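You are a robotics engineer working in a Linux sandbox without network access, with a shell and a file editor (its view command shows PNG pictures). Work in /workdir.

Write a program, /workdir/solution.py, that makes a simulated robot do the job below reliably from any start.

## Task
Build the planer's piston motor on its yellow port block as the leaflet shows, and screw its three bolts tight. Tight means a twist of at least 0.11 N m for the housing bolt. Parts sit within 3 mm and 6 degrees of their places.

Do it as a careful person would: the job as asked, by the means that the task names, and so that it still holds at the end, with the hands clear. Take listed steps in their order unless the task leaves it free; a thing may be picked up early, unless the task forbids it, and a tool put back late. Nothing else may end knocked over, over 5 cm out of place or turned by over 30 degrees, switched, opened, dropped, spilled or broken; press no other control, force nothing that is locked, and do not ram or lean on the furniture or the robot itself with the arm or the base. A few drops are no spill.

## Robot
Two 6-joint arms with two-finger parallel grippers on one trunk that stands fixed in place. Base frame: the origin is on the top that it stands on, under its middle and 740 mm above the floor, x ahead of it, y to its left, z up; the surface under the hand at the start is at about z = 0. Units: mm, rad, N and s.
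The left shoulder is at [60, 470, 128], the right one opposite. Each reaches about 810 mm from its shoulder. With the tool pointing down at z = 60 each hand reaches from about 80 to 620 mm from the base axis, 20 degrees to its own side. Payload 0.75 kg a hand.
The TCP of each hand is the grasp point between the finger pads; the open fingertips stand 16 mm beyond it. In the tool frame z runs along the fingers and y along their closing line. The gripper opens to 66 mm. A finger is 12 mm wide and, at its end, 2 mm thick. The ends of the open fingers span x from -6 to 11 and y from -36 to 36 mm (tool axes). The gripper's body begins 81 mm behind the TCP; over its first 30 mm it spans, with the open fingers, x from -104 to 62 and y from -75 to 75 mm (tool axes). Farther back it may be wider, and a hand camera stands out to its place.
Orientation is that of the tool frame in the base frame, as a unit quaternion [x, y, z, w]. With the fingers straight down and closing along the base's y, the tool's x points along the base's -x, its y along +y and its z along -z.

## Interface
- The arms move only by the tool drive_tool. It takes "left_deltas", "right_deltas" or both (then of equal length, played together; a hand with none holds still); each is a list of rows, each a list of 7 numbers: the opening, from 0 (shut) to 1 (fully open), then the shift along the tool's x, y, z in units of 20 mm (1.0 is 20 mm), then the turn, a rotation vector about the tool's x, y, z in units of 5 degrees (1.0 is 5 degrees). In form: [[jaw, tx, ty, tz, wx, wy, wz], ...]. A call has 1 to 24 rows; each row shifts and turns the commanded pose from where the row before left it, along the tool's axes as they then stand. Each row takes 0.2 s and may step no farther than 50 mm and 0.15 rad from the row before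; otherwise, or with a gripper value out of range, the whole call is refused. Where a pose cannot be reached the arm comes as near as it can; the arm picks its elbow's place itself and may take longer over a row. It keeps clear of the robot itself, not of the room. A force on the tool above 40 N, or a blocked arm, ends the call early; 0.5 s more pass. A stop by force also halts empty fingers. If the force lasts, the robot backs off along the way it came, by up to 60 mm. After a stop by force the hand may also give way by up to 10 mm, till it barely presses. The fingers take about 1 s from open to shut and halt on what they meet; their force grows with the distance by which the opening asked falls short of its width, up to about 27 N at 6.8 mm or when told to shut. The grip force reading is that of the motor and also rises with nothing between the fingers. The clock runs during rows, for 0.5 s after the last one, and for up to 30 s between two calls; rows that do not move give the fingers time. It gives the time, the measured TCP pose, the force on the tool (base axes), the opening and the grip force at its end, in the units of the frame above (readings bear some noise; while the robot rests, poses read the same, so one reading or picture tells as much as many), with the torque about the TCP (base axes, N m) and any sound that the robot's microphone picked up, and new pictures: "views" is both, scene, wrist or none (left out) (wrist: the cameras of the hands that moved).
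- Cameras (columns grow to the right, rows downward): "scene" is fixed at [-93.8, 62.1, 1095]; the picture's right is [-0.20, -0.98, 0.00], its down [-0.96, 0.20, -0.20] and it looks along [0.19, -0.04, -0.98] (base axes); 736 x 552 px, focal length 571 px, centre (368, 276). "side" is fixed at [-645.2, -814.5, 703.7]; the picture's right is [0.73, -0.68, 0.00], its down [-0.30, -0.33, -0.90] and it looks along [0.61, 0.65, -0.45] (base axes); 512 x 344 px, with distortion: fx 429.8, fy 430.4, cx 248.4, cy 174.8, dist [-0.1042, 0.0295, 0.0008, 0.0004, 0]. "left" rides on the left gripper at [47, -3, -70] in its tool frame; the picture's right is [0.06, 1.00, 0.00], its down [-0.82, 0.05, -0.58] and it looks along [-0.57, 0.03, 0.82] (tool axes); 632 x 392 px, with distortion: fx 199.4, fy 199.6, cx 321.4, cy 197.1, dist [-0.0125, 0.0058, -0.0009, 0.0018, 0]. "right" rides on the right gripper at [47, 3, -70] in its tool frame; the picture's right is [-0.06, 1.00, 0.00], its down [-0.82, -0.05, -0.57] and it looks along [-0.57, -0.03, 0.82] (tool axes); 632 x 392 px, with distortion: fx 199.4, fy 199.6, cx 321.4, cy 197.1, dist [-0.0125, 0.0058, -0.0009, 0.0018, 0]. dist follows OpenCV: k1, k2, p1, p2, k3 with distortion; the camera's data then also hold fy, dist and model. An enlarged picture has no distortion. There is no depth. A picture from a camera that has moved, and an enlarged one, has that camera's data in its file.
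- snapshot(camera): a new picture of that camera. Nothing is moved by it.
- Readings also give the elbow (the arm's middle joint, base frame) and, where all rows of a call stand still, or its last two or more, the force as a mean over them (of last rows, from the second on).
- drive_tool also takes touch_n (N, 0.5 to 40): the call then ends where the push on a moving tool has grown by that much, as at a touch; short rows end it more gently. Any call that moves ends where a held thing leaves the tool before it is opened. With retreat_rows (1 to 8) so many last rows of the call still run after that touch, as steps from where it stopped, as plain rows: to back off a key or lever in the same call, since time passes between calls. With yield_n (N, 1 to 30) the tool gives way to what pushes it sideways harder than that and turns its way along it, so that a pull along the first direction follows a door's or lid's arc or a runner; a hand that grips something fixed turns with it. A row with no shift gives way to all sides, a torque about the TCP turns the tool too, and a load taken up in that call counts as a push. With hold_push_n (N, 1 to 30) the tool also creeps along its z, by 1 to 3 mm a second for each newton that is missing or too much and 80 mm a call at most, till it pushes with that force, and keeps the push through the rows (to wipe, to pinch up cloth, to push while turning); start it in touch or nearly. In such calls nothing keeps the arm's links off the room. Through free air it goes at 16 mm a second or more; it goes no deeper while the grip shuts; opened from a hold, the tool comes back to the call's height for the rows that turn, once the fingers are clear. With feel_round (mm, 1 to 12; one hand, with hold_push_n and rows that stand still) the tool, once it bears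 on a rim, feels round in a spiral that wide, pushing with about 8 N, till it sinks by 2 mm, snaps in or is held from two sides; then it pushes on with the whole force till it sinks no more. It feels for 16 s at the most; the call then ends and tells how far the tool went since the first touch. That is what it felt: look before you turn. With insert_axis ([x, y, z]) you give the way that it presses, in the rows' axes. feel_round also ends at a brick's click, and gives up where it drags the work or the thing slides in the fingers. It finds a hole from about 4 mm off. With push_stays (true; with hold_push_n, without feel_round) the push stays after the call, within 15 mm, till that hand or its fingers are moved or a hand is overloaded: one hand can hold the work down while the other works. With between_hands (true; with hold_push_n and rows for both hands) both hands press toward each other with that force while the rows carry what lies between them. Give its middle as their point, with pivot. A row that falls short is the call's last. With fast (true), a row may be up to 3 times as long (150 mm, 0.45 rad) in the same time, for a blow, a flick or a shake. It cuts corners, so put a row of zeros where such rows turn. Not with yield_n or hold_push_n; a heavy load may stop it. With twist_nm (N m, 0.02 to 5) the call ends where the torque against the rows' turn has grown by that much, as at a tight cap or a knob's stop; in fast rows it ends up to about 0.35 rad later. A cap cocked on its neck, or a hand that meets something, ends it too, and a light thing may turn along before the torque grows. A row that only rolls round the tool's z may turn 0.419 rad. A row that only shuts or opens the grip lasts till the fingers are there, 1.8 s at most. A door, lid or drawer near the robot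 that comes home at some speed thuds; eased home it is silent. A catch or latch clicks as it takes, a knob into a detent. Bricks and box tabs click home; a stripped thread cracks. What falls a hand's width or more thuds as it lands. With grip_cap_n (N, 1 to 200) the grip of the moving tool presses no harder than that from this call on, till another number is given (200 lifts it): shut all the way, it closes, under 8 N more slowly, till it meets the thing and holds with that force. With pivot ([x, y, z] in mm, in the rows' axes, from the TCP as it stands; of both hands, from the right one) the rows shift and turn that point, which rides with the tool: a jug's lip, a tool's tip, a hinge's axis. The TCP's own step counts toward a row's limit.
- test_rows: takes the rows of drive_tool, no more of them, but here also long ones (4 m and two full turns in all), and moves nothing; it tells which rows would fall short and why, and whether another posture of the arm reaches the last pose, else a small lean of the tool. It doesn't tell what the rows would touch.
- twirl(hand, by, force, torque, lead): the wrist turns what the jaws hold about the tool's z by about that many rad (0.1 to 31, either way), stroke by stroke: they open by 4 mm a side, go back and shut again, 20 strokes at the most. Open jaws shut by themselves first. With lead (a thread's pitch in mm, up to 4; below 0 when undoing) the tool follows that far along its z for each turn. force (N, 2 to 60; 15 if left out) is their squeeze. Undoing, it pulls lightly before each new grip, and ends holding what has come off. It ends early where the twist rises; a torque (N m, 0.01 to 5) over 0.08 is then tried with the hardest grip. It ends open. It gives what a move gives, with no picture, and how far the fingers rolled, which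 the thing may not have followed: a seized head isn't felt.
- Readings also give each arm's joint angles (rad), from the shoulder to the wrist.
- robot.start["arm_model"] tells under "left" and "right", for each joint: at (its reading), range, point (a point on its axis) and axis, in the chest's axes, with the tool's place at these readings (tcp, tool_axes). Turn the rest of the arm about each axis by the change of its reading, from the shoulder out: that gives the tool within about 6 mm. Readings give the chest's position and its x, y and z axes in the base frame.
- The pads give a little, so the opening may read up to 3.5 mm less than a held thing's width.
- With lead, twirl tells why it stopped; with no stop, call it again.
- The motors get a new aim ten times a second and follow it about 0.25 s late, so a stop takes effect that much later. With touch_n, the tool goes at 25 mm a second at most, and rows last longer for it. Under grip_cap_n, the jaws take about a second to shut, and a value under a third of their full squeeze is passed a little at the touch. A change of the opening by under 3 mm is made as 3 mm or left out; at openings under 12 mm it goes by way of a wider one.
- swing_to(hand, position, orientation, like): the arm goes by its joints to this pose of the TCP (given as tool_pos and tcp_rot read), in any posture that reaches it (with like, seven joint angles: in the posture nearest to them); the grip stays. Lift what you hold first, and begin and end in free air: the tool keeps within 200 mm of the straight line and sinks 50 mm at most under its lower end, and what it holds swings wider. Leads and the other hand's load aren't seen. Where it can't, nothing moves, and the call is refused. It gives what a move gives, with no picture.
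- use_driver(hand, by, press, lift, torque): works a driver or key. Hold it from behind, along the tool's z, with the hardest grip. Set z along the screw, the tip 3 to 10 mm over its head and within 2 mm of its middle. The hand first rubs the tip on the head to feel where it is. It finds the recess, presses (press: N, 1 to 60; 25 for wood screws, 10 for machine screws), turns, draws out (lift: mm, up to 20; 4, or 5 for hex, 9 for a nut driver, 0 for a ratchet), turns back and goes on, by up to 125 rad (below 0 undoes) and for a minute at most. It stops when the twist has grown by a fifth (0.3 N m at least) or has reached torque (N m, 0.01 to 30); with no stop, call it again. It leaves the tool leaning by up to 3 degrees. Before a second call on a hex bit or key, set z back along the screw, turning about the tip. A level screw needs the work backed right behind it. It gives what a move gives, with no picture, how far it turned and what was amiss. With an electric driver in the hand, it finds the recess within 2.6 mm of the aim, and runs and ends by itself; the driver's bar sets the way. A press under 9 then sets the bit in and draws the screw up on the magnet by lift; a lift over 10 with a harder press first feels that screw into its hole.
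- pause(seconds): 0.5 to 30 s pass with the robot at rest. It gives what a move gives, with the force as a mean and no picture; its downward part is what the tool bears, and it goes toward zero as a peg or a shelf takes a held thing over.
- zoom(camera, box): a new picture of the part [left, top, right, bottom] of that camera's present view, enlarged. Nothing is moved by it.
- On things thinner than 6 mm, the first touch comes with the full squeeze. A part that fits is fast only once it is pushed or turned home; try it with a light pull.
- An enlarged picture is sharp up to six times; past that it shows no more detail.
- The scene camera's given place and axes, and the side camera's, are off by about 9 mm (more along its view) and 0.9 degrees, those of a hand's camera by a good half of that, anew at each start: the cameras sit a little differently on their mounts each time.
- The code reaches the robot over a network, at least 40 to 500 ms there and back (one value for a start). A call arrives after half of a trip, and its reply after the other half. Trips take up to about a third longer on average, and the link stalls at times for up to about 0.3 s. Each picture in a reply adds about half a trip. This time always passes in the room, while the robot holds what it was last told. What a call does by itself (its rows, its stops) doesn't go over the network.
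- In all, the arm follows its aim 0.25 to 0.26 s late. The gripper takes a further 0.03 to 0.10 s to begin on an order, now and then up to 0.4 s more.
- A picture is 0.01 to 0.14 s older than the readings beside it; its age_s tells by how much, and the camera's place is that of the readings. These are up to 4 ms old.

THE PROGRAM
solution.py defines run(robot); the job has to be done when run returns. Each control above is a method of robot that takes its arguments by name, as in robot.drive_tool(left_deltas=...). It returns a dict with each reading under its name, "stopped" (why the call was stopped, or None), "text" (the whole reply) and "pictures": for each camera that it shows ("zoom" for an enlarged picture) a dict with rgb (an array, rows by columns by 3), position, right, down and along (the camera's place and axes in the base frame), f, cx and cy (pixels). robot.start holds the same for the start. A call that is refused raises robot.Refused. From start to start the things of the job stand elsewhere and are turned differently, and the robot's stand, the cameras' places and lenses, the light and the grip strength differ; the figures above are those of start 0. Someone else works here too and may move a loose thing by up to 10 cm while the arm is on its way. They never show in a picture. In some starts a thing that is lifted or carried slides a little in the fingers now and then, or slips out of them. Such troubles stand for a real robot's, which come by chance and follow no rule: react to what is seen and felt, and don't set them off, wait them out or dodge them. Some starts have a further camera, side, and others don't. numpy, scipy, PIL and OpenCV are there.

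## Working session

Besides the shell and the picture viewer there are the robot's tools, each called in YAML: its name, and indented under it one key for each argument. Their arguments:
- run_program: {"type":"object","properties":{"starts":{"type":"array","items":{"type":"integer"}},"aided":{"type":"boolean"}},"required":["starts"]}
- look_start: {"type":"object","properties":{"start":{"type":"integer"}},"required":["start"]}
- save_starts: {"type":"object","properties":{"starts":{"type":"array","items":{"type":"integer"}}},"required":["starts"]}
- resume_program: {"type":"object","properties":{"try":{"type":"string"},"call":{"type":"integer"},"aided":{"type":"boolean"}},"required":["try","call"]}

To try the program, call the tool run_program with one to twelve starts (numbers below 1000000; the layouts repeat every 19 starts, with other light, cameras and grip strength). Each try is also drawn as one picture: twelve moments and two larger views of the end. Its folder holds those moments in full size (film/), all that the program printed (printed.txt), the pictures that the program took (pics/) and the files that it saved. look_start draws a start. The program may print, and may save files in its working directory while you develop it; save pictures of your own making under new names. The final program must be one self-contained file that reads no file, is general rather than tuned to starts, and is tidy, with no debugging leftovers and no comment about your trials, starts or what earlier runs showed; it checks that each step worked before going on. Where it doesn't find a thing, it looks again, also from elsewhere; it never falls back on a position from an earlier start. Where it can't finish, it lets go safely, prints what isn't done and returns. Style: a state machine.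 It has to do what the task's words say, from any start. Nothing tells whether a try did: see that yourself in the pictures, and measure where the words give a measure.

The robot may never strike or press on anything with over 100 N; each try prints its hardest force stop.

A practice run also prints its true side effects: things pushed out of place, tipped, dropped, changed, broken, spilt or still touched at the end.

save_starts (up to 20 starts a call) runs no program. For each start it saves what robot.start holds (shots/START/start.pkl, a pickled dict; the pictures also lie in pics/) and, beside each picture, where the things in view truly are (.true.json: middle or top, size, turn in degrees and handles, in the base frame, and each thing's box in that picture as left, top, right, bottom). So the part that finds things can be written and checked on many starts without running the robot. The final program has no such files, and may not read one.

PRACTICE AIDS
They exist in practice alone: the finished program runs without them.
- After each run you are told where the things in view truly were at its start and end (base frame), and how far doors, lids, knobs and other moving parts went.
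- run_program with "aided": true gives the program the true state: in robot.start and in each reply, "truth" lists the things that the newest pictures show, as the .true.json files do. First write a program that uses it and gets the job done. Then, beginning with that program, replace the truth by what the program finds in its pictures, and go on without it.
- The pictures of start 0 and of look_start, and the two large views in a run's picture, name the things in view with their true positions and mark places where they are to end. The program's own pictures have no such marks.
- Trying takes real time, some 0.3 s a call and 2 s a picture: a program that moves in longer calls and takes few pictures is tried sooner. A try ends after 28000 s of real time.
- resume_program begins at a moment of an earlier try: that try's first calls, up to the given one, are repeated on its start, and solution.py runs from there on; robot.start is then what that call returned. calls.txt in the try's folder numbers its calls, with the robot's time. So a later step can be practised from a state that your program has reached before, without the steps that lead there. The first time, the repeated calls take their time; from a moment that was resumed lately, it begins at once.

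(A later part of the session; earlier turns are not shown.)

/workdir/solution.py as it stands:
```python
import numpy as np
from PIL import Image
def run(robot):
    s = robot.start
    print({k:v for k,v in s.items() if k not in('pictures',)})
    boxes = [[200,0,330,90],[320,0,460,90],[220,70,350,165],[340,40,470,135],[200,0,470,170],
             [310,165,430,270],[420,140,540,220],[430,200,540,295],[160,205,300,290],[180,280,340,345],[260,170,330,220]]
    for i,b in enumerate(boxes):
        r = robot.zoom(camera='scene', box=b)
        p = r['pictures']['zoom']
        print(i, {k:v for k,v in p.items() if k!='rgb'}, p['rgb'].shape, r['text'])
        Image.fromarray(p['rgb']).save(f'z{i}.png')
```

```bash
mkdir -p /workdir/dev && cd /workdir && cat > dev/base0.py <<'EOF'
import numpy as np, pickle, time, os
from scipy.spatial.transform import Rotation as Rot
DOWN = np.diag([-1.,1.,-1.])
def Rz(deg): return Rot.from_euler('z',deg,degrees=True).as_matrix()
def down(deg): return Rz(deg)@DOWN
LOG=[]
class Rec:
    def __init__(s, robot): s.r=robot; s.start=robot.start; s.Refused=robot.Refused; s.last=robot.start; s.tag=''; LOG.append(('start','',{},robot.start))
    def __getattr__(s,n):
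        f=getattr(s.r,n)
        def g(**k):
            t=time.time()
            o=f(**k)
            o=dict(o); o['wall']=time.time()-t
            LOG.append((n,s.tag,k,o))
            if 'left_tool_pos' in o: s.last=o
            return o
        return g
def dump():
    pickle.dump(LOG,open('log.pkl','wb'))
class Arm:
    def __init__(s,rob,side):
        s.rob=rob; s.side=side; s.p,s.R=s.read(); s.jaw=1.0
    def read(s):
        o=s.rob.last
        return np.array(o[s.side+'_tool_pos']), Rot.from_quat(o[s.side+'_tcp_rot']).as_matrix()
    def rows(s,p,R,step=30,rstep=0.12,jaw=None):
        if jaw is not None: s.jaw=jaw
        p=np.array(p,float)
        rv=Rot.from_matrix(s.R.T@R).as_rotvec()
        n=int(max(1,np.ceil(np.linalg.norm(p-s.p)/step),np.ceil(np.linalg.norm(rv)/rstep)))
        rows=[]; d=(p-s.p)/n; dR=Rot.from_rotvec(rv/n).as_matrix()
        for i in range(n):
            rows.append([s.jaw,*(s.R.T@d/20),*np.degrees(rv/n)/5])
            s.R=s.R@dR
        s.p=p; s.R=R
        return [[float(v) for v in r] for r in rows]
    def play(s,rows,show=True,**k):
        for i in range(0,len(rows),24):
            o=s.rob.drive_tool(**{s.side+'_deltas':rows[i:i+24]},views='none',**k)
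            if o['stopped']: print('STOP',o['stopped']); break
        if show: s.show()
        return o
    def show(s):
        p,R=s.read(); o=s.rob.last
        print(s.rob.tag,s.side,'t',o['time'],'cmd',s.p.round(1),'err',(p-s.p).round(1),'rerr',np.degrees(Rot.from_matrix(R@s.R.T).as_rotvec()).round(2),'F',o[s.side+'_force'],'w',o[s.side+'_grip_width'],'wall',round(o.get('wall',0),2))
    def move(s,p,R=None,still=0,step=30,jaw=None,**k):
        R=s.R if R is None else R
        rows=s.rows(p,R,step=step,jaw=jaw)+[[s.jaw,0,0,0,0,0,0]]*still
        return s.play(rows,**k)
    def zoom(s,z,c=(316,196)):
        w,h=316/z,196/z
        return s.rob.zoom(camera=s.side,box=[c[0]-w,c[1]-h,c[0]+w,c[1]+h])
EOF
cat > dev/e1.py <<'EOF'
def run(robot):
    rob=Rec(robot)
    try: main(rob)
    finally: dump()
def main(rob):
    print(os.getcwd(), os.listdir('.'))
    L=Arm(rob,'left'); R=Arm(rob,'right')
    rob.tag='L up'; o=L.move([330,400,260],down(-30)); print(o['text'])
    rob.tag='L block'; L.move([205,0,220],down(-73),still=2)
    rob.snapshot(camera='left'); L.zoom(2)
    rob.snapshot(camera='side');rob.snapshot(camera='scene')
    rob.tag='L block low'; L.move([205,0,110],still=2)
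    rob.snapshot(camera='left'); L.zoom(1); L.zoom(2,(316,150))
    rob.tag='still'; L.move(L.p,still=3); L.move(L.p,still=3)
    for d in ([1,0,0],[1,0,0],[1,0,0],[1,0,0],[-1,0,0],[-1,0,0],[-1,0,0],[-1,0,0],[-1,0,0],[-1,0,0],[0,1,0],[0,1,0],[0,1,0],[0,1,0],[0,-1,0],[0,-1,0],[0,-1,0],[0,-1,0],[0,0,1],[0,0,1],[0,0,1],[0,0,1],[0,0,-1],[0,0,-1],[0,0,-1],[0,0,-1]):
        rob.tag='step'+str(d); L.move(L.p+2*np.array(d),still=1)
    rob.tag='L block 2'; L.move([205,0,110],down(-20),still=2); L.zoom(1);L.zoom(2,(316,150))
    rob.tag='L block 3'; L.move([205,0,110],down(-130),still=2); L.zoom(1);L.zoom(2,(316,150))
    rob.tag='L up'; L.move([205,60,180],down(-90))
    for n,p in (('valve',[75,145,70]),('ret',[75,235,70]),('thrust',[75,325,70])):
        rob.tag=n; L.move([p[0],p[1],150]); L.move(p,still=2); L.zoom(1); L.zoom(3,(316,150))
    L.move([100,300,180])
    for n,p in (('barrel',[175,179,100]),('guide',[295,129,70]),('housing',[210,320,150])):
        rob.tag=n; L.move([p[0],p[1],180]); L.move(p,still=2); L.zoom(1); L.zoom(3,(316,150)); L.move([p[0],p[1],180])
    L.move([250,380,260],down(-30))
    rob.tag='R'; R.move([180,-250,260],down(73))
    for n,p in (('pist',[105,-215,110]),('shaft',[250,-166,165]),('bolt',[250,-262,165])):
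        rob.tag=n; R.move([p[0],p[1],200]); R.move(p,still=2); R.zoom(1); R.zoom(3,(316,150)); R.move([p[0],p[1],200])
    rob.tag='R block'; R.move([205,0,200]); R.move([205,0,110],still=2); R.zoom(1); R.zoom(2,(316,150))
    for j in (1,0.6,0.25,0):
        rob.tag='jaw%.2f'%j; R.move(R.p,jaw=j,still=3); R.zoom(1); R.zoom(2.5,(316,200))
EOF
cat dev/base0.py dev/e1.py > solution.py
```

```text
(no output)
```

run_program:
  starts: [0]

```text
start 0: the program ran to its end; ended at 135 s after 106 calls; force stops 0; side effects: none; picture: runs/003_start0/film.png
truly, at the start (base frame, mm): valve plate middle [75.0, 145.0, 16.0], turned -70.0 degrees; cylinder barrel middle [175.0, 179.0, 24.0], turned -86.0 degrees; ball guide middle [295.0, 129.0, 7.0], turned -108.0 degrees; piston retainer middle [75.0, 235.0, 15.0], turned -90.0 degrees; motor piston middle [59.0, -169.0, 29.0], turned -90.0 degrees; motor piston middle [59.0, -215.0, 29.0], turned -90.0 degrees; motor piston middle [59.0, -261.0, 29.0], turned -90.0 degrees; motor piston middle [105.0, -169.0, 29.0], turned -90.0 degrees; motor piston middle [105.0, -215.0, 29.0], turned -90.0 degrees; motor piston middle [105.0, -261.0, 29.0], turned -90.0 degrees; motor piston middle [151.0, -169.0, 29.0], turned -90.0 degrees; motor piston middle [151.0, -215.0, 29.0], turned -90.0 degrees; motor piston middle [151.0, -261.0, 29.0], turned -90.0 degrees; drive shaft middle [250.0, -166.0, 58.0], turned -90.0 degrees; thrust plate middle [75.0, 325.0, 16.0], turned -90.0 degrees; motor housing middle [210.0, 320.0, 49.0], turned -80.0 degrees
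truly, at the end (base frame, mm): valve plate middle [75.0, 145.0, 16.0], turned -70.0 degrees; cylinder barrel middle [175.0, 179.0, 24.0], turned -86.0 degrees; ball guide middle [295.0, 129.0, 7.0], turned -108.0 degrees; piston retainer middle [75.0, 235.0, 15.0], turned -90.0 degrees; motor piston middle [59.0, -169.0, 29.0], turned -90.0 degrees; motor piston middle [59.0, -215.0, 29.0], turned -90.0 degrees; motor piston middle [59.0, -261.0, 29.0], turned -90.0 degrees; motor piston middle [105.0, -169.0, 29.0], turned -90.0 degrees; motor piston middle [105.0, -215.0, 29.0], turned -90.0 degrees; motor piston middle [105.0, -261.0, 29.0], turned -90.0 degrees; motor piston middle [151.0, -169.0, 29.0], turned -90.0 degrees; motor piston middle [151.0, -215.0, 29.0], turned -90.0 degrees; motor piston middle [151.0, -261.0, 29.0], turned -90.0 degrees; drive shaft middle [250.0, -166.0, 58.0], turned -90.0 degrees; thrust plate middle [75.0, 325.0, 16.0], turned -90.0 degrees; motor housing middle [210.0, 320.0, 49.0], turned -80.0 degrees
wall 1.05
housing left t 90.5 cmd [210. 320. 180.] err [ 3.  -3.9 -3.9] rerr [ 0.65 -0.49 -0.16] F [3.1, -3.2, 1.0] w 66.0 wall 1.28
housing left t 91.9 cmd [210. 320. 150.] err [1.7 0.  1.3] rerr [ 0.16 -0.97 -0.16] F [0.7, -0.8, 1.2] w 66.0 wall 0.79
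housing left t 94.0 cmd [210. 320. 180.] err [-0.5  2.1 -7.8] rerr [ 1.38  0.24 -0.16] F [0.6, -0.8, -2.7] w 66.0 wall 0.72
housing left t 96.7 cmd [250. 380. 260.] err [-3.1 -1.  -2.1] rerr [ 0.38 -0.34 -0.38] F [-1.4, -0.2, -3.7] w 66.0 wall 1.49
R right t 99.7 cmd [ 180. -250.  260.] err [ 2.7  2.2 -1.6] rerr [-0.73  0.03 -0.5 ] F [2.1, 3.5, 2.9] w 66.0 wall 1.64
pist right t 101.4 cmd [ 105. -215.  200.] err [ 2.7 -0.7  4.5] rerr [ 0.57 -0.58  0.01] F [0.3, -0.6, 2.6] w 66.0 wall 1.26
pist right t 103.2 cmd [ 105. -215.  110.] err [3.  2.4 3.9] rerr [ 0.55 -0.74  0.01] F [0.0, 0.3, 2.0] w 66.0 wall 0.93
pist right t 105.7 cmd [ 105. -215.  200.] err [  0.2  -2.2 -10.3] rerr [-1.51 -0.27  0.01] F [1.2, 0.0, -2.6] w 66.0 wall 0.79
shaft right t 107.7 cmd [ 250. -166.  200.] err [-4.1 -1.3 -3.3] rerr [-0.16 -0.55  0.01] F [-2.5, -4.3, -2.0] w 66.0 wall 1.28
shaft right t 109.4 cmd [ 250. -166.  165.] err [-0.8  0.9  3. ] rerr [ 0.36 -0.87  0.01] F [-0.5, 0.9, 3.2] w 66.0 wall 0.86
shaft right t 111.6 cmd [ 250. -166.  200.] err [-1.6 -0.4 -9.4] rerr [-0.99 -0.02  0.01] F [-1.7, -2.3, -3.5] w 66.0 wall 0.79
bolt right t 113.3 cmd [ 250. -262.  200.] err [ 3.5  3.9 -2. ] rerr [-0.41 -0.02  0.01] F [3.1, 3.4, 0.8] w 66.0 wall 1.29
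bolt right t 115.0 cmd [ 250. -262.  165.] err [2.5 1.2 4.5] rerr [ 0.25 -0.53  0.01] F [1.2, 1.7, 1.8] w 66.0 wall 0.99
bolt right t 117.3 cmd [ 250. -262.  200.] err [-0.4 -1.9 -6.6] rerr [-1.21  0.67  0.07] F [0.9, -0.2, -2.8] w 66.0 wall 0.95
R block right t 120.0 cmd [205.   0. 200.] err [ 1.4 -0.8 -0.3] rerr [-0.3  -0.36  0.17] F [-1.7, -8.0, -3.8] w 66.0 wall 1.71
R block right t 121.8 cmd [205.   0. 110.] err [ 1.7 -0.4  5.3] rerr [ 0.25 -0.53  0.01] F [1.1, 1.6, 2.9] w 66.0 wall 1.37
jaw1.00 right t 124.4 cmd [205.   0. 110.] err [ 1.4 -0.6  4. ] rerr [-0.   -0.57  0.17] F [0.2, 0.5, 1.8] w 66.0 wall 0.98
jaw0.60 right t 127.5 cmd [205.   0. 110.] err [ 1.4 -1.   3.2] rerr [-0.07 -0.48  0.17] F [-0.7, -1.1, 2.2] w 40.0 wall 1.07
jaw0.25 right t 130.6 cmd [205.   0. 110.] err [ 1.5 -1.2  2.4] rerr [-0.16 -0.55  0.17] F [0.1, -1.2, 0.6] w 17.0 wall 1.08
jaw0.00 right t 133.5 cmd [205.   0. 110.] err [ 1.2 -1.4  1.6] rerr [-0.39 -0.43  0.07] F [-1.1, -4.1, -0.8] w 0.0 wall 1.1
```

```bash
cd /workdir; cat runs/002_start0/printed.txt | cut -c1-200
```

```text
cat: runs/002_start0/printed.txt: No such file or directory
```

```bash
cd /workdir; ls runs runs/003_start0; head -62 runs/003_start0/printed.txt | cut -c1-170; cat > dev/show.py <<'EOF'
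import pickle,sys,numpy as np
from PIL import Image, ImageDraw
def load(run): return pickle.load(open(f'/workdir/runs/{run}/log.pkl','rb'))
def pics(log):
    out=[]
    for i,(n,tag,k,o) in enumerate(log):
        for c,p in (o.get('pictures') or {}).items(): out.append((i,tag,k.get('camera',c),p))
    return out
def sheet(ims,path,cols=3,w=632,h=392):
    rows=(len(ims)+cols-1)//cols
    W=Image.new('RGB',(w*cols,h*rows))
    for j,(t,im) in enumerate(ims):
        I=Image.fromarray(im); I.thumbnail((w,h)); ImageDraw.Draw(I).text((3,3),t,fill=(255,0,255)); W.paste(I,((j%cols)*w,(j//cols)*h))
    W.save(path)
EOF
cd dev; python3 -c "
from show import *
log=load('003_start0'); P=pics(log)
for i,t,c,p in P: print(i,t,c,p['rgb'].shape,p['f'],p['cx'],p['cy'],round(log[i][3].get('wall',0),2))
sheet([(f'{i} {t}',p['rgb']) for i,t,c,p in P[4:16]],'/tmp/a.png')
"
```

```text
runs:
001_start0
003_start0

runs/003_start0:
calls.txt
film
film.png
log.pkl
pics
printed.txt
solution.py
/workdir/runs/003_start0 ['.link', 'solution.py', 'printed.txt', 'pics']
L up left t 1.7 cmd [330. 400. 260.] err [ 3.   0.4 -6.3] rerr [0.29 0.63 0.45] F [3.7, -0.6, -0.2] w 66.0 wall 0.97
time: 1.7
left_tool_pos: [333.0, 400.4, 253.7]
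left_tcp_rot: [0.255, 0.967, 0.001, -0.006]
left_force: [3.7, -0.6, -0.2]
left_ft_torque: [-0.04, -0.16, 0.01]
left_grip_width: 66.0
left_grasp_force: 0.1
left_joint angles: [0.25, -0.246, 0.0, 1.751, -0.002, 1.649, -0.267]
left_elbow: [45.2, 474.0, 434.1]
right_tool_pos: [279.5, -311.8, 352.9]
right_tcp_rot: [-0.001, 1.0, -0.003, -0.003]
right_force: [-0.9, 0.9, -0.6]
right_ft_torque: [0.06, -0.04, 0.03]
right_grip_width: 66.0
right_grasp_force: 0.1
right_joint angles: [0.625, -0.208, 0.0, 1.37, -0.002, 1.986, 0.623]
right_elbow: [57.0, -471.9, 434.0]
left joints allow a turn about the tool's z of: [2.793, -3.316]
chest position: [0.1, -0.1, 127.9]
chest axes: [[1.0, 0.0, 0.0], [0.0, 1.0, 0.0], [0.0, 0.0, 1.0]]
L block left t 6.0 cmd [205.   0. 220.] err [-0.4  2.3 -5.7] rerr [ 0.53 -0.82  0.25] F [-2.9, 8.1, -3.7] w 66.0 wall 2.12
L block low left t 10.1 cmd [205.   0. 110.] err [ 0.3 -0.8 -1.6] rerr [ 0.3  -0.94 -0.17] F [0.7, -1.0, 2.0] w 66.0 wall 1.21
still left t 13.2 cmd [205.   0. 110.] err [ 0.2 -0.2 -2.9] rerr [ 0.46 -0.91 -0.17] F [-0.9, -1.5, 2.3] w 66.0 wall 1.01
still left t 15.0 cmd [205.   0. 110.] err [ 0.2  0.  -3.4] rerr [ 0.46 -0.91 -0.17] F [0.3, 0.2, 1.5] w 66.0 wall 1.21
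step[1, 0, 0] left t 16.2 cmd [207.   0. 110.] err [ 0.3  0.7 -3.8] rerr [ 0.62 -0.89 -0.01] F [-0.5, 2.5, 0.3] w 66.0 wall 0.68
step[1, 0, 0] left t 17.5 cmd [209.   0. 110.] err [ 0.2  1.1 -4.5] rerr [ 0.69 -0.8  -0.01] F [-2.4, 6.0, -0.5] w 66.0 wall 0.69
step[1, 0, 0] left t 18.8 cmd [211.   0. 110.] err [ 0.1  1.6 -4.2] rerr [ 0.69 -0.8  -0.01] F [-2.2, 5.2, -0.8] w 66.0 wall 0.65
step[1, 0, 0] left t 20.0 cmd [213.   0. 110.] err [ 0.6  2.3 -4.9] rerr [ 0.78 -0.87 -0.17] F [-2.0, 7.5, -2.4] w 66.0 wall 0.93
step[-1, 0, 0] left t 21.2 cmd [211.   0. 110.] err [ 2.7  2.2 -4.8] rerr [ 0.78 -0.87 -0.17] F [-1.4, 4.0, -0.9] w 66.0 wall 0.7
step[-1, 0, 0] left t 22.5 cmd [209.   0. 110.] err [ 2.9  1.5 -4.5] rerr [ 0.78 -0.87 -0.01] F [-1.5, 5.1, -1.2] w 66.0 wall 0.68
step[-1, 0, 0] left t 23.8 cmd [207.   0. 110.] err [ 4.2  1.1 -4.7] rerr [ 0.78 -0.87 -0.01] F [-0.7, 3.6, -1.8] w 66.0 wall 0.71
step[-1, 0, 0] left t 25.1 cmd [205.   0. 110.] err [ 4.1  0.5 -4.7] rerr [ 0.79 -0.87  0.09] F [0.1, 0.3, 0.0] w 66.0 wall 0.97
step[-1, 0, 0] left t 26.4 cmd [203.   0. 110.] err [ 3.7  0.  -4.8] rerr [ 0.79 -0.87  0.09] F [0.2, -2.5, 1.7] w 66.0 wall 0.65
step[-1, 0, 0] left t 27.6 cmd [201.   0. 110.] err [ 3.7  1.1 -7.2] rerr [ 1.17 -0.73 -0.01] F [1.8, -2.5, 1.2] w 66.0 wall 0.62
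step[0, 1, 0] left t 28.9 cmd [201.   2. 110.] err [  2.6   1.1 -10.4] rerr [ 1.4  -0.61 -0.01] F [1.6, -5.1, 2.2] w 66.0 wall 0.66
step[0, 1, 0] left t 30.1 cmd [201.   4. 110.] err [  2.3   0.7 -12.3] rerr [ 1.79 -0.47 -0.01] F [1.4, -6.8, 0.6] w 66.0 wall 1.08
step[0, 1, 0] left t 31.5 cmd [201.   6. 110.] err [  1.4   1.1 -16.7] rerr [ 2.34 -0.31 -0.01] F [1.9, -7.0, 0.0] w 66.0 wall 0.67
step[0, 1, 0] left t 32.7 cmd [201.   8. 110.] err [  0.7   1.6 -19.9] rerr [ 2.57 -0.19 -0.01] F [2.7, -8.3, 0.3] w 66.0 wall 0.68
step[0, -1, 0] left t 34.1 cmd [201.   6. 110.] err [  0.8   3.6 -19.6] rerr [ 2.57 -0.19 -0.01] F [0.1, -0.2, -2.0] w 66.0 wall 0.76
step[0, -1, 0] left t 35.4 cmd [201.   4. 110.] err [  1.5   4.3 -17.3] rerr [ 2.18 -0.33 -0.01] F [-1.6, 2.7, -2.5] w 66.0 wall 1.04
step[0, -1, 0] left t 36.6 cmd [201.   2. 110.] err [  2.1   4.1 -13.5] rerr [ 1.79 -0.47 -0.01] F [-1.6, 4.4, -2.1] w 66.0 wall 0.77
step[0, -1, 0] left t 37.9 cmd [201.   0. 110.] err [  2.4   4.5 -10.9] rerr [ 1.56 -0.59 -0.01] F [-1.6, 4.9, -1.3] w 66.0 wall 0.78
step[0, 0, 1] left t 39.1 cmd [201.   0. 112.] err [  2.4   4.5 -11.7] rerr [ 1.63 -0.49 -0.01] F [-1.4, 5.1, -1.3] w 66.0 wall 0.75
step[0, 0, 1] left t 40.4 cmd [201.   0. 114.] err [  1.9   4.5 -12.8] rerr [ 1.72 -0.56 -0.01] F [-0.7, 4.5, -2.0] w 66.0 wall 0.77
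step[0, 0, 1] left t 41.6 cmd [201.   0. 116.] err [  1.7   4.1 -13. ] rerr [ 1.72 -0.56 -0.01] F [-1.0, 4.5, -3.5] w 66.0 wall 1.17
step[0, 0, 1] left t 42.9 cmd [201.   0. 118.] err [  2.2   2.6 -12. ] rerr [ 1.4  -0.61 -0.01] F [-1.5, 5.3, -2.4] w 66.0 wall 0.76
step[0, 0, -1] left t 44.2 cmd [201.   0. 116.] err [ 2.1  2.3 -9.7] rerr [ 1.4  -0.61 -0.01] F [-1.0, 3.0, -1.4] w 66.0 wall 0.74
step[0, 0, -1] left t 45.5 cmd [201.   0. 114.] err [ 2.   1.7 -7.5] rerr [ 1.24 -0.63 -0.01] F [-0.4, -0.5, 1.2] w 66.0 wall 0.71
step[0, 0, -1] left t 46.7 cmd [201.   0. 112.] err [ 2.3  0.9 -6.4] rerr [ 1.01 -0.75 -0.01] F [0.9, -3.8, 1.7] w 66.0 wall 1.03
step[0, 0, -1] left t 48.0 cmd [201.   0. 110.] err [ 2.2  0.8 -4.8] rerr [ 1.01 -0.75 -0.01] F [0.5, -2.0, 1.7] w 66.0 wall 0.63
L block 2 left t 50.9 cmd [205.   0. 110.] err [ 0.   1.4 -5.3] rerr [ 1.05 -0.65 -0.28] F [-0.3, 3.2, -0.4] w 66.0 wall 1.43
L block 3 left t 56.3 cmd [205.   0. 110.] err [ 1.   1.9 -5.6] rerr [ 1.06 -0.64 -0.1 ] F [-0.8, 1.7, 0.6] w 66.0 wall 2.29
L up left t 59.4 cmd [205.  60. 180.] err [ -0.5  -4.8 -15. ] rerr [ 1.7  -0.41 -0.65] F [2.7, -6.6, 1.0] w 66.0 wall 1.21
valve left t 61.5 cmd [ 75. 145. 150.] err [ 4.1 -3.9 -9.2] rerr [ 1.78 -0.97 -0.16] F [0.3, -5.2, 0.8] w 66.0 wall 1.15
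valve left t 63.4 cmd [ 75. 145.  70.] err [2.9 0.1 3.4] rerr [-0.08 -1.05 -0.32] F [-0.5, -1.2, 2.0] w 66.0 wall 1.58
ret left t 66.2 cmd [ 75. 235. 150.] err [ 2.5 -0.3 -4.2] rerr [ 0.73 -1.22 -0.16] F [-0.2, -4.2, 0.5] w 66.0 wall 1.15
ret left t 68.1 cmd [ 75. 235.  70.] err [1.1 0.6 4.4] rerr [-0.16 -1.13 -0.08] F [0.9, -0.2, 2.6] w 66.0 wall 1.05
thrust left t 70.9 cmd [ 75. 325. 150.] err [-0.2 -1.9 -5.6] rerr [ 0.97 -0.97 -0.16] F [-0.7, -3.7, -0.3] w 66.0 wall 1.07
thrust left t 72.8 cmd [ 75. 325.  70.] err [ 2.9 -1.7  1.2] rerr [-0.32 -0.97 -0.16] F [0.0, 1.0, 3.3] w 66.0 wall 0.96
thrust left t 75.4 cmd [100. 300. 180.] err [-1.6  1.2 -7.5] rerr [ 0.89 -0.89 -0.16] F [-1.1, 1.1, -2.9] w 66.0 wall 1.03
0  scene (552, 736, 3) 571.3 368.0 276.0 0
0  right (392, 632, 3) 199.4 321.4 197.1 0
0  left (392, 632, 3) 199.4 321.4 197.1 0
0  side (344, 512, 3) 429.8 248.4 174.8 0
3 L block left (392, 632, 3) 199.4 321.4 197.1 1.38
4 L block left (389, 632, 3) 392.8 328.2 196.3 1.03
5 L block side (344, 512, 3) 429.8 248.4 174.8 0.9
6 L block scene (552, 736, 3) 571.3 368.0 276.0 1.1
8 L block low left (392, 632, 3) 199.4 321.4 197.1 1.21
9 L block low left (389, 632, 3) 196.9 318.8 195.2 1.13
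10 L block low left (389, 632, 3) 393.5 328.1 287.8 0.98
40 L block 2 left (389, 632, 3) 196.9 318.8 195.2 1.08
41 L block 2 left (389, 632, 3) 393.5 328.1 287.8 1.0
43 L block 3 left (389, 632, 3) 196.9 318.8 195.2 1.2
44 L block 3 left (389, 632, 3) 393.5 328.1 287.8 0.98
48 valve left (389, 632, 3) 196.9 318.8 195.2 1.04
49 valve left (389, 632, 3) 591.7 333.3 334.9 1.07
52 ret left (389, 632, 3) 196.9 318.8 195.2 1.13
53 ret left (389, 632, 3) 591.7 333.3 334.9 0.86
56 thrust left (389, 632, 3) 196.9 318.8 195.2 0.88
57 thrust left (389, 632, 3) 591.7 333.3 334.9 0.9
61 barrel left (389, 632, 3) 196.9 318.8 195.2 1.32
62 barrel left (389, 632, 3) 591.7 333.3 334.9 1.03
66 guide left (389, 632, 3) 196.9 318.8 195.2 1.22
67 guide left (389, 632, 3) 591.7 333.3 334.9 0.95
71 housing left (389, 632, 3) 196.9 318.8 195.2 1.26
72 housing left (389, 632, 3) 591.7 333.3 334.9 1.07
78 pist right (389, 632, 3) 196.9 318.8 195.2 0.91
79 pist right (389, 632, 3) 591.7 333.3 334.9 0.94
83 shaft right (389, 632, 3) 196.9 318.8 195.2 0.89
84 shaft right (389, 632, 3) 591.7 333.3 334.9 0.96
88 bolt right (389, 632, 3) 196.9 318.8 195.2 1.02
89 bolt right (389, 632, 3) 591.7 333.3 334.9 1.1
93 R block right (389, 632, 3) 196.9 318.8 195.2 1.01
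94 R block right (389, 632, 3) 393.5 328.1 287.8 0.86
96 jaw1.00 right (389, 632, 3) 196.9 318.8 195.2 0.7
97 jaw1.00 right (389, 632, 3) 492.0 330.7 186.9 0.85
99 jaw0.60 right (389, 632, 3) 196.9 318.8 195.2 1.08
100 jaw0.60 right (389, 632, 3) 492.0 330.7 186.9 0.9
102 jaw0.25 right (389, 632, 3) 196.9 318.8 195.2 0.92
103 jaw0.25 right (389, 632, 3) 492.0 330.7 186.9 1.02
105 jaw0.00 right (389, 632, 3) 196.9 318.8 195.2 0.94
106 jaw0.00 right (389, 632, 3) 492.0 330.7 186.9 1.03
```

View /tmp/a.png

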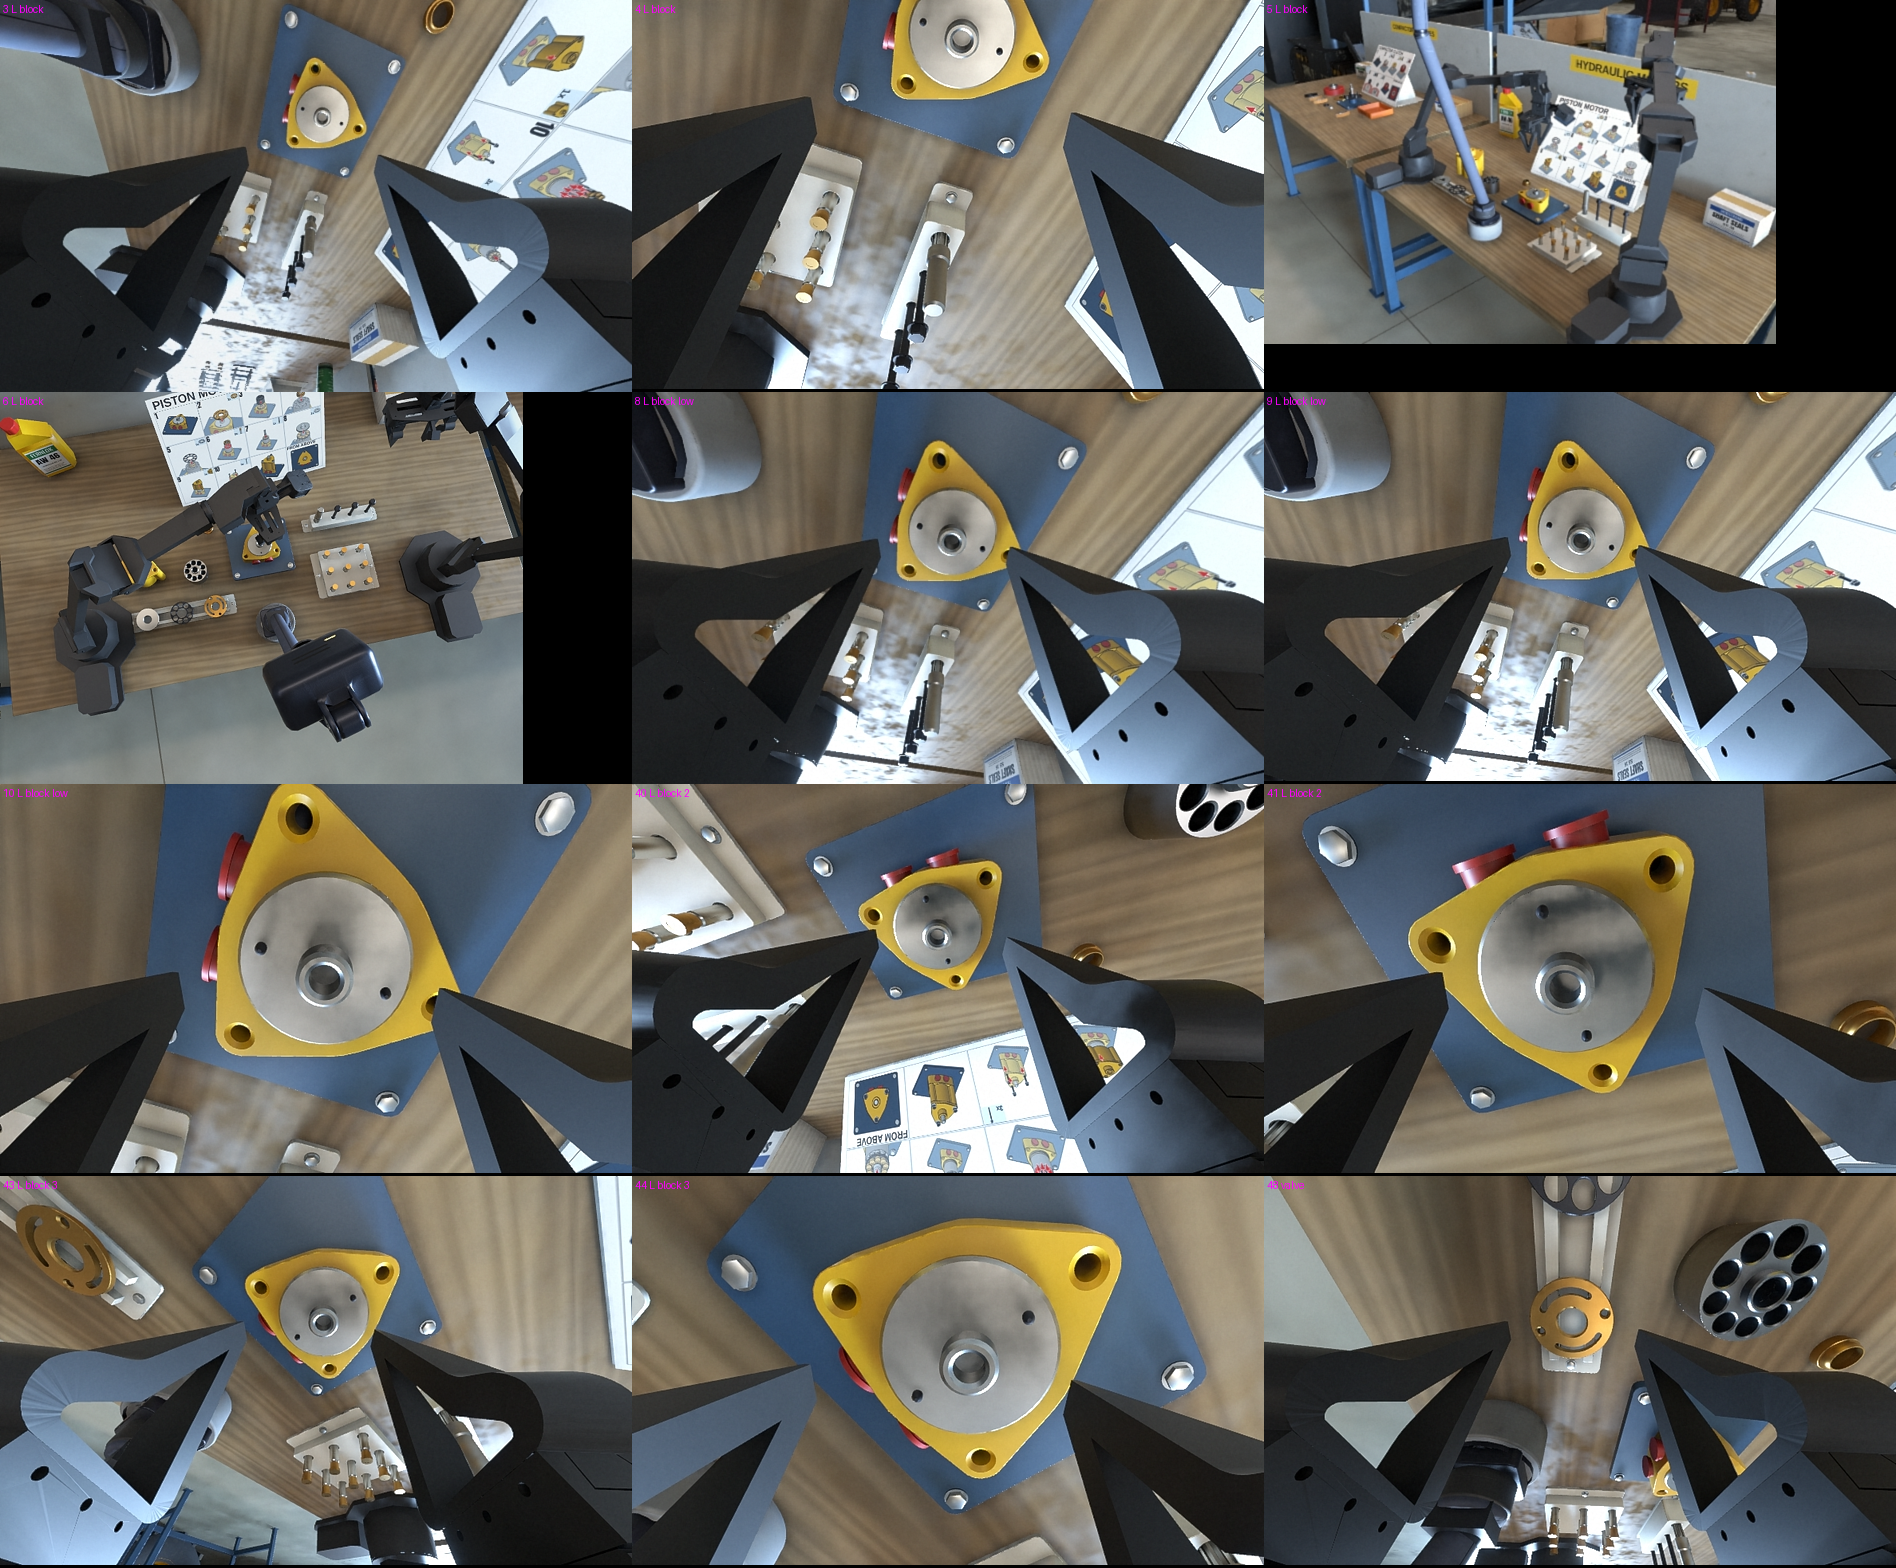

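```bash
cd /workdir/dev; cat > kin.py <<'EOF'
import numpy as np
from scipy.spatial.transform import Rotation as Rot
J=[0,1,3,4,5,6]
class Kin:
    def __init__(s,start,side):
        m=start['arm_model'][side]
        s.q0=np.array(m['at'])[J]; s.pt=np.array(m['point'])[J]+start['chest position']; ax=np.array(m['axis'])[J]; s.ax=ax/np.linalg.norm(ax,axis=1)[:,None]
        s.p0=np.array(m['tcp'])+start['chest position']; R=np.array(m['tool_axes']); 
        s.R0=Rot.from_matrix(R.T).as_matrix()
    def fk(s,q,jac=False):
        R=np.eye(3); t=np.zeros(3); A=[];P=[]
        for i in range(6):
            A.append(R@s.ax[i]); P.append(R@s.pt[i]+t)
            Ri=Rot.from_rotvec(s.ax[i]*(q[i]-s.q0[i])).as_matrix()
            t=t+R@(s.pt[i]-Ri@s.pt[i]); R=R@Ri
        p=R@s.p0+t; Rt=R@s.R0
        if jac:
            A=np.array(A);P=np.array(P)
            return p,Rt,np.vstack([np.cross(A,p-P).T,A.T])
        return p,Rt
    def ik(s,p,R,q):
        q=np.array(q,float)
        for _ in range(50):
            a,B,Jm=s.fk(q,True)
            e=np.r_[p-a,Rot.from_matrix(R@B.T).as_rotvec()]
            d=np.linalg.solve(Jm,e); d*=min(1,0.3/(np.abs(d).max()+1e-12)); q+=d
            if np.abs(d).max()<1e-8: break
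        return q
EOF
cat > a1.py <<'EOF'
from show import *; from kin import *
np.set_printoptions(linewidth=200,suppress=True)
log=load('003_start0'); st=log[0][3]
for side in ('left','right'):
    K=Kin(st,side); p=np.array(st[side+'_tool_pos']); R=Rot.from_quat(st[side+'_tcp_rot']).as_matrix(); qc=np.array(st[side+'_joint angles'])[J]
    for n,tag,k,o in log[1:]:
        if n!='drive_tool' or side+'_deltas' not in k: continue
        for r in k[side+'_deltas']:
            p=p+R@np.array(r[1:4])*20; R=R@Rot.from_rotvec(np.radians(5)*np.array(r[4:])).as_matrix()
        q=np.array(o[side+'_joint angles'])[J]; qp=qc; qc=K.ik(p,R,q)
        pm,Rm=K.fk(q)
        print(f'{tag:16s}',(1000*(qc-qp)).round(0),'q',(q*1000).round(),'q-qc',(1000*(q-qc)).round(0),'fk-read',(pm-o[side+'_tool_pos']).round(1))
EOF
python3 a1.py
```

```text
L up             [ 255. -193.   13.   -0.  169. -268.] q [ 250. -246. 1751.   -2. 1649. -267.] q-qc [ -3.  15.   8.  -2. -11.   4.] fk-read [ 0.1  0.2 -0.3]
L block          [1018.  767. -874.    0.  107.  268.] q [1278.  494.  909.  -17. 1744.    3.] q-qc [  6. -12.  40. -17. -23.   6.] fk-read [-0.  -0.1 -0.1]
L block low      [  -0.   -4.  376.    0. -372.   -0.] q [1278.  506. 1243.  -17. 1393.    3.] q-qc [  6.   5.  -3. -17.  -2.   6.] fk-read [ 0.2 -0.1  0.1]
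still            [ 0. -0.  0.  0. -0. -0.] q [1278.  508. 1246.  -17. 1393.    3.] q-qc [  6.   7.   0. -17.  -2.   6.] fk-read [ 0.1  0.  -0.4]
still            [0. 0. 0. 0. 0. 0.] q [1278.  508. 1246.  -17. 1393.    3.] q-qc [  6.   7.   0. -17.  -2.   6.] fk-read [ 0.1 -0.2  0.1]
step[1, 0, 0]    [-4.  2. -4. -0.  1. -4.] q [1274.  508. 1246.  -17. 1391.    2.] q-qc [  6.   4.   4. -17.  -6.   9.] fk-read [-0.  -0.7  0.5]
step[1, 0, 0]    [-4.  2. -4. -0.  1. -4.] q [1271.  510. 1246.  -17. 1393.   -2.] q-qc [  7.   4.   8. -17.  -5.   9.] fk-read [-0.7 -0.2  0.2]
step[1, 0, 0]    [-4.  2. -4. -0.  2. -4.] q [1265.  511. 1246.  -17. 1393.   -7.] q-qc [  5.   3.  12. -17.  -7.   8.] fk-read [ 0.2  0.2 -0.6]
step[1, 0, 0]    [-4.  2. -4. -0.  2. -4.] q [1260.  513. 1244.  -17. 1395.  -12.] q-qc [  4.   3.  13. -17.  -6.   7.] fk-read [ 0.1  0.2 -0.3]
step[-1, 0, 0]   [ 4. -2.  4.  0. -2.  4.] q [1260.  513. 1243.  -17. 1395.  -12.] q-qc [  0.   5.   9. -17.  -5.   3.] fk-read [ 0.1  0.1 -0.1]
step[-1, 0, 0]   [ 4. -2.  4.  0. -2.  4.] q [1264.  513. 1243.  -17. 1395.   -7.] q-qc [  0.   7.   5. -17.  -3.   4.] fk-read [ 0.   0.2 -0.4]
step[-1, 0, 0]   [ 4. -2.  4.  0. -1.  4.] q [1265.  513. 1241.  -17. 1395.   -5.] q-qc [ -3.   9.  -1. -17.  -2.   2.] fk-read [ 0.4 -0.1  0.4]
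step[-1, 0, 0]   [ 4. -2.  4.  0. -1.  4.] q [1271.  513. 1241.  -17. 1396.    0.] q-qc [ -1.  12.  -5. -17.   1.   3.] fk-read [-0.4 -0.2  0.4]
step[-1, 0, 0]   [ 4. -2.  4.  0. -1.  4.] q [1274.  515. 1243.  -17. 1396.    3.] q-qc [ -1.  16.  -6. -17.   2.   2.] fk-read [ 0.4  0.4 -1.1]
step[-1, 0, 0]   [ 4. -2.  4.  0. -1.  4.] q [1279.  515. 1250.  -17. 1395.    7.] q-qc [ -0.  18.  -3. -17.   3.   2.] fk-read [-0.4  0.1 -0.7]
step[0, 1, 0]    [-1. -7. 12. -0. -5. -1.] q [1279.  515. 1260.  -17. 1389.    7.] q-qc [  1.  25.  -4. -17.   1.   4.] fk-read [ 0.3 -0.6 -0.5]
step[0, 1, 0]    [-1. -7. 12. -0. -5. -1.] q [1279.  513. 1267.  -17. 1389.    7.] q-qc [  2.  30.  -9. -17.   6.   5.] fk-read [ 0.1 -0.5  0.4]
step[0, 1, 0]    [-1. -7. 11. -0. -5. -1.] q [1279.  513. 1283.  -17. 1382.    7.] q-qc [  3.  37.  -4. -17.   3.   6.] fk-read [ 0.2 -0.1  0.2]
step[0, 1, 0]    [-1. -7. 11. -0. -4. -1.] q [1279.  511. 1299.  -17. 1375.    7.] q-qc [  4.  42.   0. -17.   1.   7.] fk-read [ 0.1  0.1 -0.3]
step[0, -1, 0]   [  1.   7. -11.   0.   4.   1.] q [1279.  510. 1299.  -17. 1375.    7.] q-qc [  3.  34.  12. -17.  -4.   6.] fk-read [-0.   0.  -0.1]
step[0, -1, 0]   [  1.   7. -11.   0.   5.   1.] q [1279.  510. 1292.  -17. 1377.    7.] q-qc [  2.  27.  16. -17.  -6.   5.] fk-read [-0.3 -0.1 -0.4]
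step[0, -1, 0]   [  1.   7. -12.   0.   5.   1.] q [1279.  510. 1279.  -17. 1382.    7.] q-qc [  1.  20.  15. -17.  -6.   4.] fk-read [-0.2 -0.3 -0.4]
step[0, -1, 0]   [  1.   7. -12.   0.   5.   1.] q [1279.  510. 1271.  -17. 1386.    7.] q-qc [ -0.  13.  18. -17.  -6.   2.] fk-read [-0.1  0.1 -0.7]
step[0, 0, 1]    [ 0. -1. -5. -0.  6.  0.] q [1279.  510. 1265.  -17. 1391.    7.] q-qc [ -0.  14.  17. -17.  -7.   2.] fk-read [ 0.1 -0.5 -0.2]
step[0, 0, 1]    [ 0. -1. -5. -0.  6.  0.] q [1279.  510. 1262.  -17. 1396.    9.] q-qc [ -0.  15.  19. -17.  -8.   4.] fk-read [ 0.5 -0.3 -0.2]
step[0, 0, 1]    [ 0. -1. -5. -0.  6.  0.] q [1281.  510. 1257.  -17. 1403.    9.] q-qc [  2.  17.  18. -17.  -7.   4.] fk-read [-0.2 -0.  -0.5]
step[0, 0, 1]    [ 0. -1. -5. -0.  6.  0.] q [1281.  510. 1246.  -17. 1408.    9.] q-qc [  2.  18.  12. -17.  -8.   4.] fk-read [-0.2 -0.3 -0.3]
step[0, 0, -1]   [-0.  1.  5.  0. -6. -0.] q [1281.  510. 1244.  -17. 1408.    9.] q-qc [  2.  17.   5. -17.  -2.   4.] fk-read [ 0.  -0.5  0. ]
step[0, 0, -1]   [-0.  1.  5.  0. -6. -0.] q [1281.  510. 1244.  -17. 1407.    9.] q-qc [  2.  15.   1. -17.   3.   4.] fk-read [ 0.2 -0.1 -0.2]
step[0, 0, -1]   [-0.  1.  5.  0. -6. -0.] q [1281.  510. 1248.  -17. 1398.    9.] q-qc [  2.  14.  -0. -17.  -0.   4.] fk-read [ 0.1 -0.  -0.5]
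step[0, 0, -1]   [-0.  1.  5.  0. -6. -0.] q [1281.  510. 1248.  -17. 1396.    9.] q-qc [  2.  13.  -5. -17.   4.   4.] fk-read [ 0.3 -0.3 -0.1]
L block 2        [ -8.   4.  -7.   1.   2. 917.] q [1278.  510. 1250.  -17. 1396.  925.] q-qc [  6.   9.   4. -18.   1.   3.] fk-read [-0.1  0.1 -0.2]
L block 3        [    0.     0.    -0.    -1.     0. -1919.] q [1274.  511. 1250.  -17. 1396. -993.] q-qc [  2.  10.   4. -16.   1.   5.] fk-read [ 0.6  0.2 -0.4]
L up             [ -41. -238.  136.    0.  102.  657.] q [1243.  302. 1375.  -17. 1491. -337.] q-qc [ 12.  38.  -7. -17.  -6.   4.] fk-read [ 0.2 -0.   0.1]
valve            [ 294. -339.  541.    0. -202.  294.] q [1524.  -33. 1906.  -19. 1300.  -44.] q-qc [ -1.  43. -17. -19.   5.   3.] fk-read [ 0.1 -0.5 -0. ]
valve            [  -0.  108.  163.    0. -271.   -0.] q [1527.   26. 2082.  -23. 1033.  -37.] q-qc [  2.  -6.  -4. -23.   9.  10.] fk-read [ 0.4  0.  -0.4]
ret              [ -18. -405.  125.   -0.  280.  -18.] q [1515. -358. 2213.  -23. 1300.  -54.] q-qc [  8.  15.   2. -23.  -4.  10.] fk-read [ 0.2 -0.2  0.1]
ret              [  -0.  125.  185.    0. -309.    0.] q [1518. -262. 2393.  -23. 1009.  -42.] q-qc [ 11. -14.  -3. -23.  14.  22.] fk-read [ 0.2  0.5 -0.4]
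thrust           [ -39. -464.   35.   -0.  429.  -39.] q [1497. -688. 2438.  -19. 1408.  -73.] q-qc [ 29.  24.   7. -19. -16.  30.] fk-read [-0.1 -0.  -0.1]
thrust           [  -0.  114.  222.    0. -336.    0.] q [1473. -599. 2649.  -19. 1084.  -91.] q-qc [  5.  -1.  -4. -19.  -4.  12.] fk-read [-0.  -0.2 -0. ]
thrust           [-128.  -15. -376.   -0.  391. -128.] q [1368. -606. 2299.  -19. 1463. -202.] q-qc [ 28.   8.  22. -19. -16.  29.] fk-read [ 0.2 -0.  -0.4]
barrel           [-146.  476. -389.   -0.  -87. -145.] q [1204. -150. 1909.  -19. 1395. -367.] q-qc [  9. -12.  21. -19.   3.  10.] fk-read [ 0.3 -0.  -0.4]
barrel           [   0.   83.  189.   -0. -272.    0.] q [1204.  -59. 2080.  -19. 1115. -363.] q-qc [  9.  -4.   2. -19.  -5.  14.] fk-read [ 0.1 -0.4  0. ]
barrel           [  -0.  -83. -189.    0.  272.   -0.] q [1206. -113. 1913.  -19. 1377. -363.] q-qc [ 11.  25.  25. -19. -15.  14.] fk-read [ 0.  -0.3 -0.4]
guide            [-227.  330. -405.   -0.   75. -227.] q [ 979.  188. 1491.  -17. 1466. -592.] q-qc [ 12.  -4.   8. -17.  -1.  12.] fk-read [ 0.2  0.2 -0.4]
guide            [   0.   99.  240.   -0. -338.    0.] q [ 969.  290. 1700.  -17. 1147. -597.] q-qc [  2.  -0. -23. -17.  18.   7.] fk-read [ 0.3 -0.  -0.5]
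guide            [  -0.  -99. -240.    0.  338.   -0.] q [ 974.  227. 1494.  -17. 1463. -597.] q-qc [  7.  35.  11. -17.  -4.   7.] fk-read [-0.1 -0.3 -0. ]
housing          [-182. -669.  705.   -0.  -36. -182.] q [ 803. -456. 2187.  -16. 1414. -770.] q-qc [ 17.  22.  -2. -15. -17.  16.] fk-read [-0.  -0.1 -0.2]
housing          [   0.   21.   87.   -0. -108.    0.] q [ 794. -459. 2274.  -16. 1318. -777.] q-qc [  8.  -3.  -1. -15.  -5.   9.] fk-read [ 0.1 -0.1 -0.3]
housing          [ -0. -21. -87.   0. 108.  -0.] q [ 794. -464. 2206.  -16. 1421. -777.] q-qc [  8.  14.  17. -15. -10.   9.] fk-read [ 0.3 -0.1 -0.2]
housing          [-344.   -8. -262.    0.  270.  704.] q [ 461. -496. 1941.   -9. 1693.  -72.] q-qc [ 19. -10.  14.  -9.  -8.  10.] fk-read [ 0.3 -0.1  0.1]
R                [ 447. -145.  455.    2. -315. -826.] q [1072. -335. 1817.   -7. 1674. -195.] q-qc [ 0. 18. -8. -7.  3.  8.] fk-read [-0.1 -0.2 -0.7]
pist             [ 324.   28.  176.    0. -204.  324.] q [1395. -335. 1995.   -9. 1470.  120.] q-qc [ -1. -10.  -6.  -9.   4.  -2.] fk-read [-0.6  0.1 -0.1]
pist             [   0.   82.  238.    0. -320.   -0.] q [1393. -246. 2229.  -10. 1148.  124.] q-qc [ -3.  -3.  -9. -10.   2.   2.] fk-read [ 0.2 -0.1 -0.4]
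pist             [  -0.  -82. -238.   -0.  320.    0.] q [1401. -312. 2025.  -10. 1454.  127.] q-qc [  5.  13.  24. -10. -12.   5.] fk-read [ 0.2 -0.3 -0.2]
shaft            [-384.  326. -337.   -0.   11. -384.] q [1026.  -10. 1689.   -9. 1461. -248.] q-qc [ 13. -11.  25.  -9. -17.  14.] fk-read [-0.2  0.1 -0.3]
shaft            [  -0.   17.   97.   -0. -114.    0.] q [1019.    9. 1763.   -9. 1358. -253.] q-qc [ 6. -9.  2. -9. -5.  9.] fk-read [ 0.4 -0.5 -0.3]
shaft            [  0. -17. -97.   0. 114.  -0.] q [1019.   10. 1686.   -9. 1463. -255.] q-qc [  6.   9.  22.  -9. -15.   7.] fk-read [ 0.2 -0.7 -0.5]
bolt             [-181. -251.  269.   -0.  -18. -181.] q [ 836. -229. 1918.   -7. 1457. -440.] q-qc [  5.  20. -15.  -7.  -2.   4.] fk-read [0.  0.1 0.5]
bolt             [  -0.   20.   99.   -0. -119.    0.] q [ 831. -230. 2018.   -7. 1344. -443.] q-qc [ -0.  -1. -14.  -7.   4.   1.] fk-read [ 0.4  0.  -0.3]
bolt             [  0. -20. -99.   0. 119.  -0.] q [ 831. -237. 1944.   -5. 1457. -443.] q-qc [-0. 12. 11. -5. -2.  1.] fk-read [ 0.1  0.2 -0.3]
R block          [ 441.  741. -971.    0.  231.  441.] q [1272.  492.  963.   -7. 1691.   -5.] q-qc [ 0.  1.  2. -7.  1. -2.] fk-read [-0.3 -0.  -0.6]
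R block          [   0.   11.  284.   -0. -294.   -0.] q [1271.  496. 1239.   -9. 1401.   -3.] q-qc [-1. -6. -6. -9.  5.  0.] fk-read [ 0.5  0.2 -0.7]
jaw1.00          [ 0. -0.  0. -0. -0. -0.] q [1272.  496. 1241.   -9. 1401.   -3.] q-qc [ 0. -6. -4. -9.  5.  0.] fk-read [0.1 0.1 0. ]
jaw0.60          [ 0.  0. -0. -0.  0.  0.] q [1272.  497. 1243.   -9. 1400.   -3.] q-qc [ 0. -5. -2. -9.  4.  0.] fk-read [ 0.1  0.2 -0.3]
jaw0.25          [0. 0. 0. 0. 0. 0.] q [1272.  497. 1243.   -9. 1400.   -3.] q-qc [ 0. -5. -2. -9.  4.  0.] fk-read [-0.   0.4  0.5]
jaw0.00          [-0. -0.  0. -0.  0.  0.] q [1272.  501. 1243.   -9. 1403.   -3.] q-qc [ 0. -1. -2. -9.  7.  0.] fk-read [ 0.1 -0.1 -0.6]
```

```bash
cd /workdir/dev; python3 -c "
from show import *
log=load('003_start0'); P={i:(t,p) for i,t,c,p in pics(log)}
sheet([(f'{i} {P[i][0]}',P[i][1]['rgb']) for i in (49,53,57,62,67,72,79,84,89,97,103,106)],'/tmp/a.png')
"
```

```text
(no output)
```

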